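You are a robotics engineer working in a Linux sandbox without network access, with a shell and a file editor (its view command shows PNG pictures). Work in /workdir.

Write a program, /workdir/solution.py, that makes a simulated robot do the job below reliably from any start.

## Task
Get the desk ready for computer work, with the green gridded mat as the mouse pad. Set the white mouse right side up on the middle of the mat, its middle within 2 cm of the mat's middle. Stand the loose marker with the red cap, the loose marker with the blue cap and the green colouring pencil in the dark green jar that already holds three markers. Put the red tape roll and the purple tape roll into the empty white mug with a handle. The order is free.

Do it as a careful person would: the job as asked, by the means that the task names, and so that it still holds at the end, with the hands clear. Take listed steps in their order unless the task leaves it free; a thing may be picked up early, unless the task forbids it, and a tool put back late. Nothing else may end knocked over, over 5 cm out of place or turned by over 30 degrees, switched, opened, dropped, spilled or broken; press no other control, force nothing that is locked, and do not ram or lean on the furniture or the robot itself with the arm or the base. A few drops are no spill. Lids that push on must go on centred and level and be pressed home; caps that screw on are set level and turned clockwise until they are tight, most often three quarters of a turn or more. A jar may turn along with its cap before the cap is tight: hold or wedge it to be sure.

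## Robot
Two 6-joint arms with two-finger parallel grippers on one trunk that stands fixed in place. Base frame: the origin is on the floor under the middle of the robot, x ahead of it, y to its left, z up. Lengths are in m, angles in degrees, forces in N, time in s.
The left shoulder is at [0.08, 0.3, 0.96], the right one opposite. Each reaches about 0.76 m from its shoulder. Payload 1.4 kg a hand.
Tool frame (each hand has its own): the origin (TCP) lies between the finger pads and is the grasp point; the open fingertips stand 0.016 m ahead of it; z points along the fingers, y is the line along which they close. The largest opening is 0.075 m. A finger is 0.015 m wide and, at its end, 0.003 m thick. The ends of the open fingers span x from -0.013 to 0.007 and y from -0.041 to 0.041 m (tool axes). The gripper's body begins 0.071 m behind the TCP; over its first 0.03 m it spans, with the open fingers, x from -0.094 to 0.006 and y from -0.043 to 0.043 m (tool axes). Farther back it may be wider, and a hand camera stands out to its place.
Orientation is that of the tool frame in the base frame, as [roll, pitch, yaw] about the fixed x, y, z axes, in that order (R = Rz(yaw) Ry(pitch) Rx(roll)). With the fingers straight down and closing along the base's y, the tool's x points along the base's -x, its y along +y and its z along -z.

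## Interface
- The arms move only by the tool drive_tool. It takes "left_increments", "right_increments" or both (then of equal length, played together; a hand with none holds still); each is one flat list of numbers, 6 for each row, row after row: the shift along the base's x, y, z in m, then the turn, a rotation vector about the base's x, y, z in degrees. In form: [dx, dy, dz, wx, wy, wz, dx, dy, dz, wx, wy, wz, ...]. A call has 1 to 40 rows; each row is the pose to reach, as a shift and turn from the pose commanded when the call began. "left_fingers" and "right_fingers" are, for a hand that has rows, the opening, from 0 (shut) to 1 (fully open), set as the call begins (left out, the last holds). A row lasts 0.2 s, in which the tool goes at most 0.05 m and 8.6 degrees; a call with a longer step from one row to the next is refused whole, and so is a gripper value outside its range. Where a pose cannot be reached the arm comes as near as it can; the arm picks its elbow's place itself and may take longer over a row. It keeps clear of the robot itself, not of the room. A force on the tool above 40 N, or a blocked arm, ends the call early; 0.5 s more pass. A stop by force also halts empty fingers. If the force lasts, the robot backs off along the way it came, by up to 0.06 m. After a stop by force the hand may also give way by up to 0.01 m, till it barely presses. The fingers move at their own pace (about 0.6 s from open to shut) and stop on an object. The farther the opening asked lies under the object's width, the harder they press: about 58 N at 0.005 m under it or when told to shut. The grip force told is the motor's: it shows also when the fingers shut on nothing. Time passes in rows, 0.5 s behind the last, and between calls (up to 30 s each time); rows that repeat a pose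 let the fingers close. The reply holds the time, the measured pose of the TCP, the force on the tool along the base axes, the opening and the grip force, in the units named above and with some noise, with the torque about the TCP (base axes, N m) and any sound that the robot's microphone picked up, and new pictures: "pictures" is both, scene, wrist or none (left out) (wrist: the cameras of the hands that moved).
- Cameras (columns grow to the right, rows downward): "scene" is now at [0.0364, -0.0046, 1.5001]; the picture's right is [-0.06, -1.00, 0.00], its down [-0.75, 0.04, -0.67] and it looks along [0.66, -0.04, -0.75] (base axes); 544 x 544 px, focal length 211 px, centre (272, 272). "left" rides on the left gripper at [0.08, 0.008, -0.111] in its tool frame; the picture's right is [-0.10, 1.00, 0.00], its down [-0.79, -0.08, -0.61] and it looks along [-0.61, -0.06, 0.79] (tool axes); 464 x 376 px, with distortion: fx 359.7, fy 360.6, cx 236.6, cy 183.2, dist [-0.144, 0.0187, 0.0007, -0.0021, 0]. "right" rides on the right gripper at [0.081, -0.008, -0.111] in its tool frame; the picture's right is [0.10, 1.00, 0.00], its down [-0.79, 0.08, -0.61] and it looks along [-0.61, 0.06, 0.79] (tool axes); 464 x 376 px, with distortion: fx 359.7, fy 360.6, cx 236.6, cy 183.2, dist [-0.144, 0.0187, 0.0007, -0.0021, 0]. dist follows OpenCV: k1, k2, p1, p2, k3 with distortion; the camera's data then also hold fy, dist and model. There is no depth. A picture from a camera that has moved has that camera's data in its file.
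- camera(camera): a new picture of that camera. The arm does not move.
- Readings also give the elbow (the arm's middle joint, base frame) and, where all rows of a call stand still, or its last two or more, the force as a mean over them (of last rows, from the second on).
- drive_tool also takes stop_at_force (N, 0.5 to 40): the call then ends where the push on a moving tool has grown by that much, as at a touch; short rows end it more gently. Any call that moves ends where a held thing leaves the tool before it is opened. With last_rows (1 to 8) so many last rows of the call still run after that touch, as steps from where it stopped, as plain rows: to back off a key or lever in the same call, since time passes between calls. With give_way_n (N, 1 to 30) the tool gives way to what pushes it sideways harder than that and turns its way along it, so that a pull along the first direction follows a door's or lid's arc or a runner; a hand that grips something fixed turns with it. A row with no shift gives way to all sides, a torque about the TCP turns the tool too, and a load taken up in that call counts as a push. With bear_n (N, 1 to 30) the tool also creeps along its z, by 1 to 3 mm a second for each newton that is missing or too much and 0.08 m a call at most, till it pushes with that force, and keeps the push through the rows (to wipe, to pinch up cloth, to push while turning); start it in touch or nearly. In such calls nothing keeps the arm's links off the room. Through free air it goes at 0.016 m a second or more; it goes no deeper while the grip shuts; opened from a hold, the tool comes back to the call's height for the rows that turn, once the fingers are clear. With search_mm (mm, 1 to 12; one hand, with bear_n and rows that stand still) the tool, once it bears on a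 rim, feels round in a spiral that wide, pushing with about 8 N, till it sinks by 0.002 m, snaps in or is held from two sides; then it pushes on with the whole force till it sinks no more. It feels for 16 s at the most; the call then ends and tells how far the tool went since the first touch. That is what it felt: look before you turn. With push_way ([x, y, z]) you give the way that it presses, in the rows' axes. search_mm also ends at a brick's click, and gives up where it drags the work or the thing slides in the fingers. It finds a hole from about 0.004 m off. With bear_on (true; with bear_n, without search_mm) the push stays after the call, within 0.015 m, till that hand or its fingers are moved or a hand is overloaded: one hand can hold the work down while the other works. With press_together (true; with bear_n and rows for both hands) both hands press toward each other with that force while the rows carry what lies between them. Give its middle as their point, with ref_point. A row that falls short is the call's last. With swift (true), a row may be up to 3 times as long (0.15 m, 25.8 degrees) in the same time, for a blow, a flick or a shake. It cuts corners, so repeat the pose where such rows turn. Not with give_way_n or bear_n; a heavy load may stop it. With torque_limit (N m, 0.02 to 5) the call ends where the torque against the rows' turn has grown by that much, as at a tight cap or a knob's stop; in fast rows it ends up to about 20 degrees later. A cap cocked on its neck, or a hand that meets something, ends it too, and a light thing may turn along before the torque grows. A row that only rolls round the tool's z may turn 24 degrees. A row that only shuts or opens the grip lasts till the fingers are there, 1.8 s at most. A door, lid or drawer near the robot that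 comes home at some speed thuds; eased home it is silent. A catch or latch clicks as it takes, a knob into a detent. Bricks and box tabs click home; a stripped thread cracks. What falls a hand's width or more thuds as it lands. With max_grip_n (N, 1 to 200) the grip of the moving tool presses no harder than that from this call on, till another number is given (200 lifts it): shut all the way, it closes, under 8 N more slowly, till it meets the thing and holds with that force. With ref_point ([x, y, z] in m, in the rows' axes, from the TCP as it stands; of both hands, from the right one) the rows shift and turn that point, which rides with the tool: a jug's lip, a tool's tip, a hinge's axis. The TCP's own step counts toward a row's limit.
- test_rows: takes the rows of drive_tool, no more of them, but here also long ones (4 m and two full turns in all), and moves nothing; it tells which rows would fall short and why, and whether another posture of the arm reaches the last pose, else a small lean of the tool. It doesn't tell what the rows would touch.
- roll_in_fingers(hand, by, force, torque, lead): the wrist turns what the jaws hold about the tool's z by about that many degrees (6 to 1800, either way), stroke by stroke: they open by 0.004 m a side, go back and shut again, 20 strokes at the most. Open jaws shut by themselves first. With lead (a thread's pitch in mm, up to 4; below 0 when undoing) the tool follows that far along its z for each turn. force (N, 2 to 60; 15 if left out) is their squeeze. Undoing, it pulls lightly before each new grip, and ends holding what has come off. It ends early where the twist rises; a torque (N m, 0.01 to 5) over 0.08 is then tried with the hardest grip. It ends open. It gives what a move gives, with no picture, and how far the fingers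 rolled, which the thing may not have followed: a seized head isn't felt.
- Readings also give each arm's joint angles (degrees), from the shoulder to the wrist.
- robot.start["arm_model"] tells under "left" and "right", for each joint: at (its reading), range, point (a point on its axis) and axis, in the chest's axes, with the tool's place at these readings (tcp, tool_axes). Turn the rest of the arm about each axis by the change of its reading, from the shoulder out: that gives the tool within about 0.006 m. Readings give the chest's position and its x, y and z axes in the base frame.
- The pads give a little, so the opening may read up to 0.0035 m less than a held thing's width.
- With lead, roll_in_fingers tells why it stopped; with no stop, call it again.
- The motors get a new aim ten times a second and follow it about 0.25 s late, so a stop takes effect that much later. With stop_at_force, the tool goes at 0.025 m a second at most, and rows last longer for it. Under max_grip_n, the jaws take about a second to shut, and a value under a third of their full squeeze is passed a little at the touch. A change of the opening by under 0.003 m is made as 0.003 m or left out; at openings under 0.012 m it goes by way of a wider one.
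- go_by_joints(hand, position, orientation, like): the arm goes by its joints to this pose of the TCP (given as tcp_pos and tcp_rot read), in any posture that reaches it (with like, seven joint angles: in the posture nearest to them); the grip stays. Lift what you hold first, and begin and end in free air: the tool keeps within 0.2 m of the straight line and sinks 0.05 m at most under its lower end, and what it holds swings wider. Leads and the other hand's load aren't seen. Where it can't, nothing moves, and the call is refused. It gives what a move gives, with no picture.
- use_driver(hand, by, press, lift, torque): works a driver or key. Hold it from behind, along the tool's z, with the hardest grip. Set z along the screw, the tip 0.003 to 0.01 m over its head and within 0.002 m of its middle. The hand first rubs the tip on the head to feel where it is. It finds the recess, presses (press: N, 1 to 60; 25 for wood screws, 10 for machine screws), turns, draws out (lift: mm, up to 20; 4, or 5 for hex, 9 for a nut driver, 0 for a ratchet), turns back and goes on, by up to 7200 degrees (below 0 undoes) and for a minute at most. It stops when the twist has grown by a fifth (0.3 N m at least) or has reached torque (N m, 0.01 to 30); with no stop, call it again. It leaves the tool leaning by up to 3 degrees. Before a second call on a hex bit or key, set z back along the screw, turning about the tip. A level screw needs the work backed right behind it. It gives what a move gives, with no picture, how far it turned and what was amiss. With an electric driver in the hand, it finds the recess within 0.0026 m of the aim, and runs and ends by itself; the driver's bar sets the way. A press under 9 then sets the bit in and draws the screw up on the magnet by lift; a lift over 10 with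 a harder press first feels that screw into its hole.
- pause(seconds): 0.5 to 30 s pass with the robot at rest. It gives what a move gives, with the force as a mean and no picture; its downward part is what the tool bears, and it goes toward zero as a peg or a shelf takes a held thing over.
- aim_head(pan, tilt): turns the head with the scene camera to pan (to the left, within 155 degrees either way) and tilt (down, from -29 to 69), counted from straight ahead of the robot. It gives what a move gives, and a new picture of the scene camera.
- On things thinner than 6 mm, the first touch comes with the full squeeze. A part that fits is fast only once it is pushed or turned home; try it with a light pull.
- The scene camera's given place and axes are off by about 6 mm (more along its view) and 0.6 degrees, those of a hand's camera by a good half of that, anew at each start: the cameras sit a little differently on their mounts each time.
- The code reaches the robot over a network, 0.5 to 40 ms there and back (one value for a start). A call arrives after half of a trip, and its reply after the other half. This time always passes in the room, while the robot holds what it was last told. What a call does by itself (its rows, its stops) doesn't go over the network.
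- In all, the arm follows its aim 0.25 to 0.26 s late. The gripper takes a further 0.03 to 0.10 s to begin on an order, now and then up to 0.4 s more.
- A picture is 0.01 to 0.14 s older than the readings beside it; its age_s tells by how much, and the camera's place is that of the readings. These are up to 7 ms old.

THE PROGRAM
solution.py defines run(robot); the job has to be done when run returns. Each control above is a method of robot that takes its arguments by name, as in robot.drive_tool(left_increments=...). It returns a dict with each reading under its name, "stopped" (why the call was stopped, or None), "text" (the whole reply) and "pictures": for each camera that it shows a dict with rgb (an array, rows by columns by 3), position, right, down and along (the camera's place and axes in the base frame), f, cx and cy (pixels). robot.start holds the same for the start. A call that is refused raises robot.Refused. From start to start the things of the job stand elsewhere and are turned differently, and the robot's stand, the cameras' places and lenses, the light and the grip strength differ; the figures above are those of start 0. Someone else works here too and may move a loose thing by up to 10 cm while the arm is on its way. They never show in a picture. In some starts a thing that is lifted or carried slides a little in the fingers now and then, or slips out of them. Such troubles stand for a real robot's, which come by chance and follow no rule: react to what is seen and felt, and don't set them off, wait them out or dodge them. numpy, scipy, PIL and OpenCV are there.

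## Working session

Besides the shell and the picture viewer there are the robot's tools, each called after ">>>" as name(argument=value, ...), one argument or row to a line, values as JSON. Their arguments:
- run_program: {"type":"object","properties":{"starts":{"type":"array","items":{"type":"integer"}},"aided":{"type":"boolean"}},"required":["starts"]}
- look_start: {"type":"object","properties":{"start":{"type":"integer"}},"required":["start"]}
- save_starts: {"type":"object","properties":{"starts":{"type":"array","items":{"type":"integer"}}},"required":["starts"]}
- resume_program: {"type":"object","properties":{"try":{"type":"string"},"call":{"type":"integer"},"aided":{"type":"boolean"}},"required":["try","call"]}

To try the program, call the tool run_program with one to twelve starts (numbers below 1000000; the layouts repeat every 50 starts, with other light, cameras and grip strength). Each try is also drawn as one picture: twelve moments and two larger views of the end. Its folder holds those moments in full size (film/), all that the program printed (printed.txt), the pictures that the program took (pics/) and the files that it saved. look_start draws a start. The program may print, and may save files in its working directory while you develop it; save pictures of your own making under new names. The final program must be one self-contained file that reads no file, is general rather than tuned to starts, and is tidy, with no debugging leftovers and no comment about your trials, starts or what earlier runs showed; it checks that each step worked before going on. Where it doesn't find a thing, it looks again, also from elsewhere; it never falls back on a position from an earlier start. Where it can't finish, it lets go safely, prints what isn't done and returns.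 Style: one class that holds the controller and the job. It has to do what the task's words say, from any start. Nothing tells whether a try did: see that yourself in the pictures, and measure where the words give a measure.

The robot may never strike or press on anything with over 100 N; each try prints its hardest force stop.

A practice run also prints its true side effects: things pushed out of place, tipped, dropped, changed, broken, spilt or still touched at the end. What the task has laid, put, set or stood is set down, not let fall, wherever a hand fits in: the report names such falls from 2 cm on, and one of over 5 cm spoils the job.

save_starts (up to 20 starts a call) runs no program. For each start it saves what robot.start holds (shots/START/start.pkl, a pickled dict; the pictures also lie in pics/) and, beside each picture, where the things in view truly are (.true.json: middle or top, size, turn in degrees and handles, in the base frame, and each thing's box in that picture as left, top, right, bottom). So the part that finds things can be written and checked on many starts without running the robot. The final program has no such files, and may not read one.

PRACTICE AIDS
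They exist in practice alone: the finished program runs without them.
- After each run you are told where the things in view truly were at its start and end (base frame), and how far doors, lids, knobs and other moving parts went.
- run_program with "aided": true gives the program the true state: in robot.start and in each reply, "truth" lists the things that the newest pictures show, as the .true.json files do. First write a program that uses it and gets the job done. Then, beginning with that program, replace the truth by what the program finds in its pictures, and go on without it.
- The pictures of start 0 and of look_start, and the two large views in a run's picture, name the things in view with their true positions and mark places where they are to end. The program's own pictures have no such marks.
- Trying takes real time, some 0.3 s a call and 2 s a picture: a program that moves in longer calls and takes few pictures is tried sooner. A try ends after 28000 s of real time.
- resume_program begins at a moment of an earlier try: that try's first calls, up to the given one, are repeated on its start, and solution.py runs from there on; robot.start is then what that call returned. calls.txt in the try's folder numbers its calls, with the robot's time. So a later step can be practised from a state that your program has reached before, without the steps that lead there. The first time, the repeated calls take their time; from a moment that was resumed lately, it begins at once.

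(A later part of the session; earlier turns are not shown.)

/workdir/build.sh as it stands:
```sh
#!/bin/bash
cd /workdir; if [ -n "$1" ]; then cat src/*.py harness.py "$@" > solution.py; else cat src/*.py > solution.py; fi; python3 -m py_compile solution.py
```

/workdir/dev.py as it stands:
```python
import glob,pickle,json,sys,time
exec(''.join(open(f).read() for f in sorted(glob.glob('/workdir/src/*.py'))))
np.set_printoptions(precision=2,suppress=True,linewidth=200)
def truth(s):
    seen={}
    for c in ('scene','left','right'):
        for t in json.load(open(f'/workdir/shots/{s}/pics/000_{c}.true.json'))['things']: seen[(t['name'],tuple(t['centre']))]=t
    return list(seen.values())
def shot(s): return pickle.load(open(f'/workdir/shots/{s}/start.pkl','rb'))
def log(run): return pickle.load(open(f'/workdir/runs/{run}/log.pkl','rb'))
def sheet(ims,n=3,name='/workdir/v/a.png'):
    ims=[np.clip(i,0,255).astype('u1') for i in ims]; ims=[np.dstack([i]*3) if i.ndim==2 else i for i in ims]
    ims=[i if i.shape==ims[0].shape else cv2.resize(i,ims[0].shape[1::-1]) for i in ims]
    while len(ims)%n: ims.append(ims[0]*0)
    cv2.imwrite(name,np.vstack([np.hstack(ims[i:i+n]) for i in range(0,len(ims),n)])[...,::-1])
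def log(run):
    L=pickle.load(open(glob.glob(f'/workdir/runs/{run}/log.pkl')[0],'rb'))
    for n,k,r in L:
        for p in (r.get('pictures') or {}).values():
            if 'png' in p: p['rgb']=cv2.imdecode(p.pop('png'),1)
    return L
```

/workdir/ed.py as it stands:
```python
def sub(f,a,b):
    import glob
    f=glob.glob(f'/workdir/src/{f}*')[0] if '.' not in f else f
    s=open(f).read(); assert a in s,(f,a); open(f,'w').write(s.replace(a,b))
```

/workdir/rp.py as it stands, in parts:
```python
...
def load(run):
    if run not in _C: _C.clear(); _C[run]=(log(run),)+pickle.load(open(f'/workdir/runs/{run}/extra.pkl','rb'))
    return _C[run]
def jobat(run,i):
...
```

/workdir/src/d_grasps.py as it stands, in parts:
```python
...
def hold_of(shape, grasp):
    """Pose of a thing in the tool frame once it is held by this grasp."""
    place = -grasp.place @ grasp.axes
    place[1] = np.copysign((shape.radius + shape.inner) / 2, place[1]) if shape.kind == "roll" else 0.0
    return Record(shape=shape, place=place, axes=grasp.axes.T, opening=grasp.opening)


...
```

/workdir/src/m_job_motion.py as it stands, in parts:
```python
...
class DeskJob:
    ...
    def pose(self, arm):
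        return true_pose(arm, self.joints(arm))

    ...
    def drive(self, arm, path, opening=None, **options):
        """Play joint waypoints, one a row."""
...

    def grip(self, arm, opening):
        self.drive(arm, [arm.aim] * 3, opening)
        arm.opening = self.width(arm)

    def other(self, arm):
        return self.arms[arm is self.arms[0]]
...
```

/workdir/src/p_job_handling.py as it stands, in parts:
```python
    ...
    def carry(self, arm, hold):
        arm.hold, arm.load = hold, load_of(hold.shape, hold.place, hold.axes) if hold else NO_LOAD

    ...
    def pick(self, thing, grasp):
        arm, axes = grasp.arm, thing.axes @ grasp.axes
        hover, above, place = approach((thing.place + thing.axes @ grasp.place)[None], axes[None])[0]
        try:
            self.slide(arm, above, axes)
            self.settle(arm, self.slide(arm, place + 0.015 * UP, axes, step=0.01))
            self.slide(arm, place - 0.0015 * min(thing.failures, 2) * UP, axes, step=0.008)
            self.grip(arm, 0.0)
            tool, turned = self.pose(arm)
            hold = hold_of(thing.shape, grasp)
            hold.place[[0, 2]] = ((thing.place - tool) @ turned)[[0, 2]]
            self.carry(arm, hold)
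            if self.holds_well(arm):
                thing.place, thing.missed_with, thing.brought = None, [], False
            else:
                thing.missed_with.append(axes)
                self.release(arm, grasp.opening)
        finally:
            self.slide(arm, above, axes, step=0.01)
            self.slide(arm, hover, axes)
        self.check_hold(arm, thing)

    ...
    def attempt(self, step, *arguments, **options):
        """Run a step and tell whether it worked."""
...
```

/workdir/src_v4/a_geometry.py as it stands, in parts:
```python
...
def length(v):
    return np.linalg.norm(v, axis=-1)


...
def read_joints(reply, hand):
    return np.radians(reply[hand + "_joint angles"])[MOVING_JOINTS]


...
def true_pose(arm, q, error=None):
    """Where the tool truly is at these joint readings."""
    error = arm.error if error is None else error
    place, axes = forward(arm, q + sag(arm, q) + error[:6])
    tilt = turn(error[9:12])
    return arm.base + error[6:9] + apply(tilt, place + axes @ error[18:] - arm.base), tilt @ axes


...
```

View /workdir/runs/014_start77/film.png

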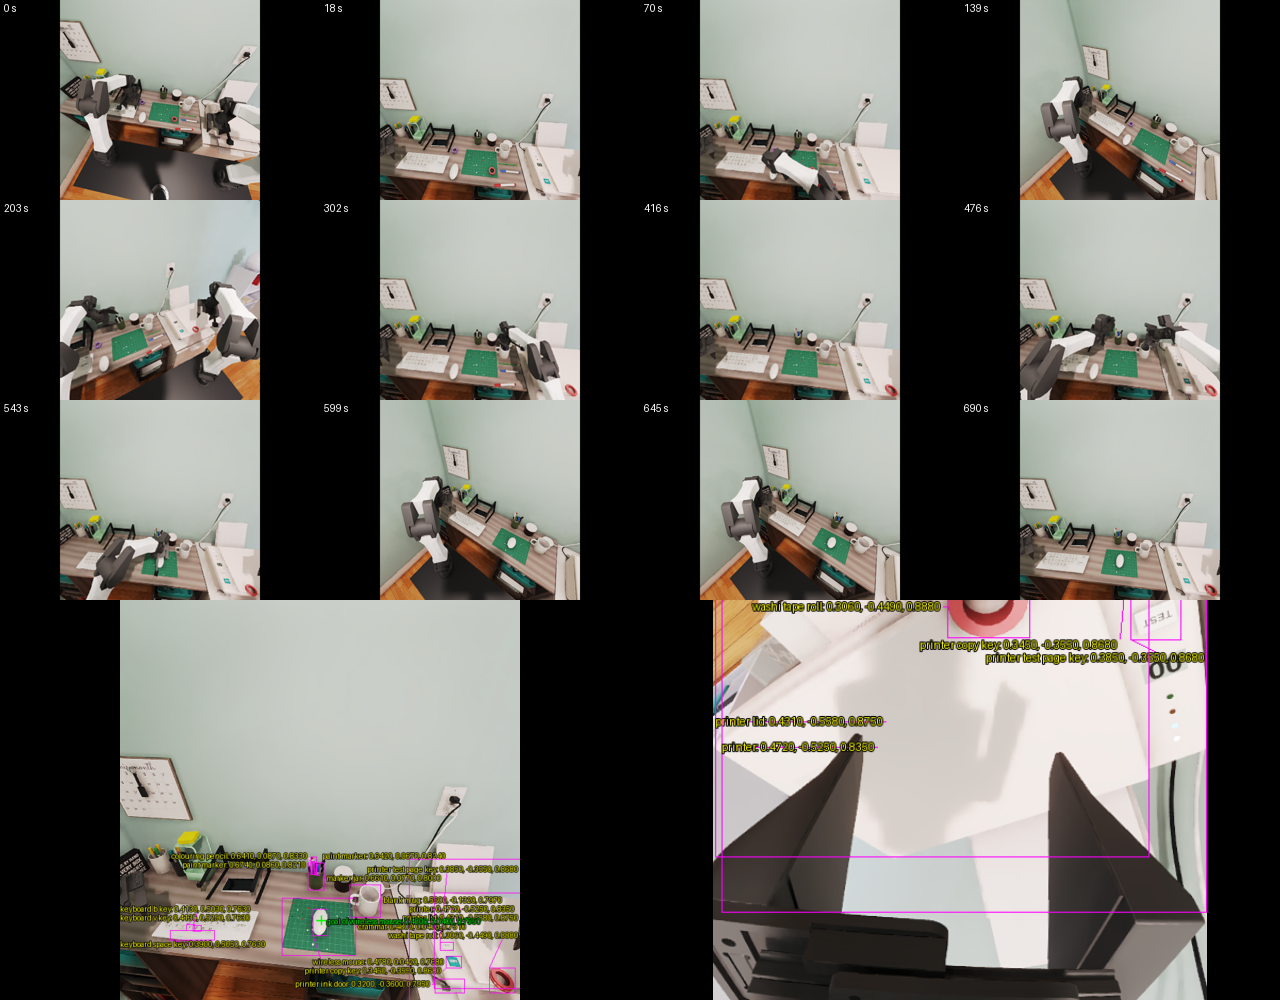

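```bash
cd /workdir && cat > h5.py <<'E'
from rp import *
run,a,b=sys.argv[1],int(sys.argv[2]),int(sys.argv[3]); L,V,S=load(run)
i0=max(i for i in V if i<=a); j,v,_=jobat(run,i0); hand=sys.argv[4]; arm=j.arms[hand=='right']
np.set_printoptions(precision=1,suppress=True,linewidth=200)
for i in range(a,b+1):
    n,k,o=L[i]
    if hand+'_tcp_pos' not in o: continue
    p,R=true_pose(arm,read_joints(o,hand))
    T=[(np.array(t['centre'])*1000).round(1).tolist() for t in o.get('truth',[]) if t['name'] in sys.argv[5:] and length(np.array(t['centre'])-p)<.12]
    print(i,n,len(k.get(hand+'_increments',[]))//6,k.get(hand+'_fingers'),'tcp',p*1000,'F',o[hand+'_wrist_force'],'M',o[hand+'_moment'],'w',o[hand+'_grip_width'],o[hand+'_grip_force'],T)
E
python3 h5.py 014_start77 56 72 right "washi tape roll"; grep -h "  grip 0.000" runs/01[34]*/dbg.txt | sed 's/.*-> //' | awk '{print}' | sort | awk 'NR%3==0' | head -50
```

```text
56 drive_tool 17 0.37333333333333335 tcp [395.2 -55.1 826.4] F [-1.6, -2.1, 1.3] M [0.04, 0.06, 0.05] w 0.0286 0.0 [[420.0, -50.0, 759.0]]
57 drive_tool 1 None tcp [395.2 -55.1 826.4] F [-1.8, -2.8, 1.7] M [0.04, 0.07, 0.04] w 0.0286 0.0 [[420.0, -50.0, 759.0]]
58 drive_tool 3 None tcp [404.6 -63.2 796.8] F [1.0, -0.2, 1.9] M [0.04, 0.05, -0.03] w 0.0286 0.1 [[420.0, -50.0, 759.0]]
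59 drive_tool 2 None tcp [402.8 -61.3 786. ] F [2.9, 2.1, 0.5] M [0.01, 0.11, -0.02] w 0.0286 0.1 [[420.0, -50.0, 759.0]]
60 drive_tool 2 None tcp [408.3 -61.9 787.3] F [-1.9, -0.2, 0.9] M [0.01, 0.02, 0.0] w 0.0286 0.1 [[420.0, -50.0, 759.0]]
61 drive_tool 2 None tcp [405.1 -61.5 786.7] F [3.6, 2.3, -2.8] M [0.07, -0.02, 0.0] w 0.0286 0.0 [[420.0, -50.0, 759.0]]
62 drive_tool 4 None tcp [404.1 -61.8 771.5] F [0.1, -0.6, 2.0] M [-0.03, 0.06, -0.05] w 0.0286 0.1 [[420.0, -50.0, 759.0]]
63 drive_tool 3 0.0 tcp [402.6 -62.  771.6] F [-0.5, -0.3, -0.2] M [0.0, 0.02, -0.01] w 0.0108 58.2 [[418.0, -49.0, 761.0]]
64 drive_tool 5 None tcp [407.4 -61.2 798.3] F [1.5, 0.9, -1.9] M [0.02, 0.02, 0.04] w 0.0108 57.8 [[421.0, -48.0, 787.0]]
65 drive_tool 3 None tcp [396.6 -54.8 833.4] F [-1.3, -1.8, -2.7] M [0.08, -0.03, 0.04] w 0.0108 57.7 [[413.0, -44.0, 822.0]]
66 drive_tool 15 None tcp [ 293.6 -467.3 1028.9] F [4.0, -2.7, 2.0] M [-0.08, 0.01, -0.06] w 0.0108 58.0 [[309.0, -457.0, 1014.0]]
67 aim_head 0 None tcp [ 293.4 -467.7 1028.9] F [2.6, -1.4, 1.5] M [-0.05, -0.04, -0.09] w 0.0108 58.3 [[309.0, -457.0, 1014.0]]
68 aim_head 0 None tcp [ 293.3 -467.7 1029.4] F [3.1, -2.2, 0.5] M [-0.07, 0.0, -0.03] w 0.0108 57.7 [[309.0, -457.0, 1014.0]]
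69 aim_head 0 None tcp [ 293.3 -467.7 1029.4] F [3.4, -1.8, 1.9] M [-0.08, -0.02, -0.04] w 0.0108 57.7 [[309.0, -457.0, 1014.0]]
70 drive_tool 0 None tcp [ 293.  -467.5 1028.9] F [1.7, -0.2, 1.7] M [-0.06, 0.0, -0.04] w 0.0108 57.5 [[309.0, -456.0, 1014.0]]
71 drive_tool 0 None tcp [ 293.  -467.5 1028.9] F [1.7, -1.7, 0.8] M [-0.06, -0.04, -0.07] w 0.0108 58.1 [[309.0, -456.0, 1014.0]]
72 drive_tool 0 None tcp [ 293.  -467.5 1028.9] F [3.6, -2.1, 1.1] M [-0.05, 0.02, -0.06] w 0.0108 58.1 [[309.0, -456.0, 1014.0]]
0.0057 [ 478 -106  770] [-3.9, -2.5, 2.5]
0.0057 [492 -37 771] [-6.2, 3.2, 2.5]
0.0058 [ 528 -100  770] [4.9, 2.9, 2.9]
0.0059 [ 475 -107  770] [-1.3, 0.0, 3.0]
0.0059 [516 -89 767] [4.6, 2.2, 3.1]
0.006 [554 179 778] [-1.1, -0.8, 2.5]
0.01 [416  29 773] [-2.1, -1.4, 0.9]
0.0105 [534  77 773] [0.8, 1.2, 2.2]
0.0106 [384 -57 772] [0.9, 0.0, 2.9]
0.0107 [472 -37 771] [-0.7, -0.7, 2.1]
0.0108 [403 -58 773] [0.0, 0.6, 2.4]
0.0108 [588 238 772] [-7.4, 1.1, 1.2]
0.0108 [645 300 771] [5.8, -0.1, 2.7]
0.0109 [510 225 771] [-1.6, -0.4, 2.9]
0.011 [655 237 769] [5.1, -0.5, 1.5]
0.0111 [441 108 772] [2.1, 2.7, 1.6]
0.0113 [349 -97 772] [-1.7, -1.5, 2.6]
0.0122 [ 332 -160  770] [-1.0, -1.3, 6.7]
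0.0122 [ 356 -194  770] [1.0, -0.8, 5.7]
0.0122 [ 379 -193  770] [-1.8, -2.5, 6.6]
0.0122 [ 425 -138  769] [0.7, 0.1, 2.8]
0.0122 [291 -85 768] [-2.1, -2.1, 4.1]
0.0123 [ 405 -129  770] [0.4, -0.3, 2.8]
0.0124 [ 484 -157  767] [-2.1, -0.6, 3.0]
0.0124 [431 -73 770] [1.0, 0.9, 2.9]
0.0126 [ 378 -187  770] [-0.4, 0.7, 5.0]
0.0126 [ 428 -122  770] [1.5, 0.7, 3.5]
0.0126 [431 -92 770] [1.5, 1.5, 3.4]
0.0567 [453 238 770] [-2.5, 1.2, 5.0]
0.0569 [416 249 770] [-2.6, -0.2, 3.1]
0.0569 [449 211 770] [-1.7, 1.2, 4.0]
0.057 [389 226 770] [1.2, -0.4, 3.8]
0.057 [479 218 769] [-0.4, -1.3, 3.2]
```

```bash
cd /workdir && python3 - <<'E'
from ed import sub
sub('m_','''    def grip(self, arm, opening):
        self.drive(arm, [arm.aim] * 3, opening)
''','''    def grip(self, arm, opening):
        """Set the fingers, a second time if a jolt has stopped them."""
        if not self.attempt(self.drive, arm, [arm.aim] * 3, opening):
            self.drive(arm, [arm.aim] * 3, opening)
''')
sub('p_','''            self.grip(arm, 0.0)
            tool, turned = self.pose(arm)
            hold = hold_of(thing.shape, grasp)
            hold.place[[0, 2]] = ((thing.place - tool) @ turned)[[0, 2]]
            self.carry(arm, hold)
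''','''            tool, turned = self.pose(arm)
            hold = hold_of(thing.shape, grasp)
            hold.place[[0, 2]] = ((thing.place - tool) @ turned)[[0, 2]]
            self.carry(arm, hold)
            self.grip(arm, 0.0)
''')
E
grep -h "TROUBLE" runs/01[1-4]*/dbg.txt | sed 's/^\[[0-9]*\] TROUBLE //; s/(the readings.*one//; s/; the commanded.*one//; s/row [0-9]*/row/' | cut -c1-170 | sort | uniq -c | sort -rn | head -30; cat > h6.py <<'E'
from rp import *
import os
# tool motion during the grip
out=[]
for run in sorted(os.listdir('runs')):
    if run[:3]<'013': continue
    L=pickle.load(open(f'runs/{run}/log.pkl','rb'))
    for i,(n,k,o) in enumerate(L):
        for h in ('left','right'):
            if k.get(h+'_fingers')==0: out.append((o[h+'_grip_width'],*(1000*(np.array(o[h+'_tcp_pos'])-L[i-1][2][h+'_tcp_pos']))))
out=np.array(out); print(len(out),np.percentile(np.abs(out[:,1:]),[50,90,100],axis=0))
E
python3 h6.py
```

```text
      7 there is no way to take hold of the white mouse ['put_away', 'reach_for', 'plan']
      7 stopped in row (right hand): the held thing left the tool ['put_away', 'pick', 'slide', 'travel', 'drive']
      5 the red tape roll is nowhere to be seen ['put_away', 'seek']
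      5 the dark green jar is not where it was seen ['put_away', 'put_in', 'line_up', 'measure']
      3 the red tape roll is not where it was seen ['put_away', 'reach_for', 'measure']
      2 the white mouse is not where it was seen ['put_away', 'reach_for', 'measure']
      2 the purple tape roll is not where it was seen ['put_away', 'reach_for', 'measure']
      2 the left arm fell short of a pose ['put_away', 'pick', 'slide', 'travel', 'drive']
      2 stopped in row (right hand): the held thing left the tool ['put_away', 'put_in', 'line_up', 'move', 'travel', 'drive']
      1 there is no way to take hold of the green pencil ['put_away', 'reach_for', 'plan']
      1 there is no room for the marker with the blue cap on the mat ['put_away', 'lay']
      1 the white mouse is not in the hand ['put_away', 'pick', 'check_hold']
      1 the marker with the red cap is not where it was seen ['put_away', 'reach_for', 'measure']
      1 the marker with the blue cap does not stay before the dark green jar ['put_away', 'put_in', 'line_up']
      1 stopped in row (right hand): the force on the tool passed its limit at 40 N  ['put_away', 'pick', 'grip', 'drive']
      1 stopped in row (left hand): the force on the tool passed its limit at 40 N  ['put_away', 'reach_for', 'move', 'travel', 'drive']
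100 [[0.4  0.3  0.1 ]
 [1.71 1.11 0.9 ]
 [3.7  2.3  5.4 ]]
```

```bash
cd /workdir && python3 - <<'E'
from ed import sub
sub('p_','''            tool, turned = self.pose(arm)
            hold = hold_of(thing.shape, grasp)
            hold.place[[0, 2]] = ((thing.place - tool) @ turned)[[0, 2]]
            self.carry(arm, hold)
            self.grip(arm, 0.0)
''','''            hold = hold_of(thing.shape, grasp)
            self.carry(arm, hold)
            self.grip(arm, 0.0)
            tool, turned = self.pose(arm)
            hold.place[[0, 2]] = ((thing.place - tool) @ turned)[[0, 2]]
            self.carry(arm, hold)
''')
E
grep -l "jar is not where" runs/01[1-4]*/dbg.txt; ./build.sh empty.py
```

```text
runs/011_start9/dbg.txt
```

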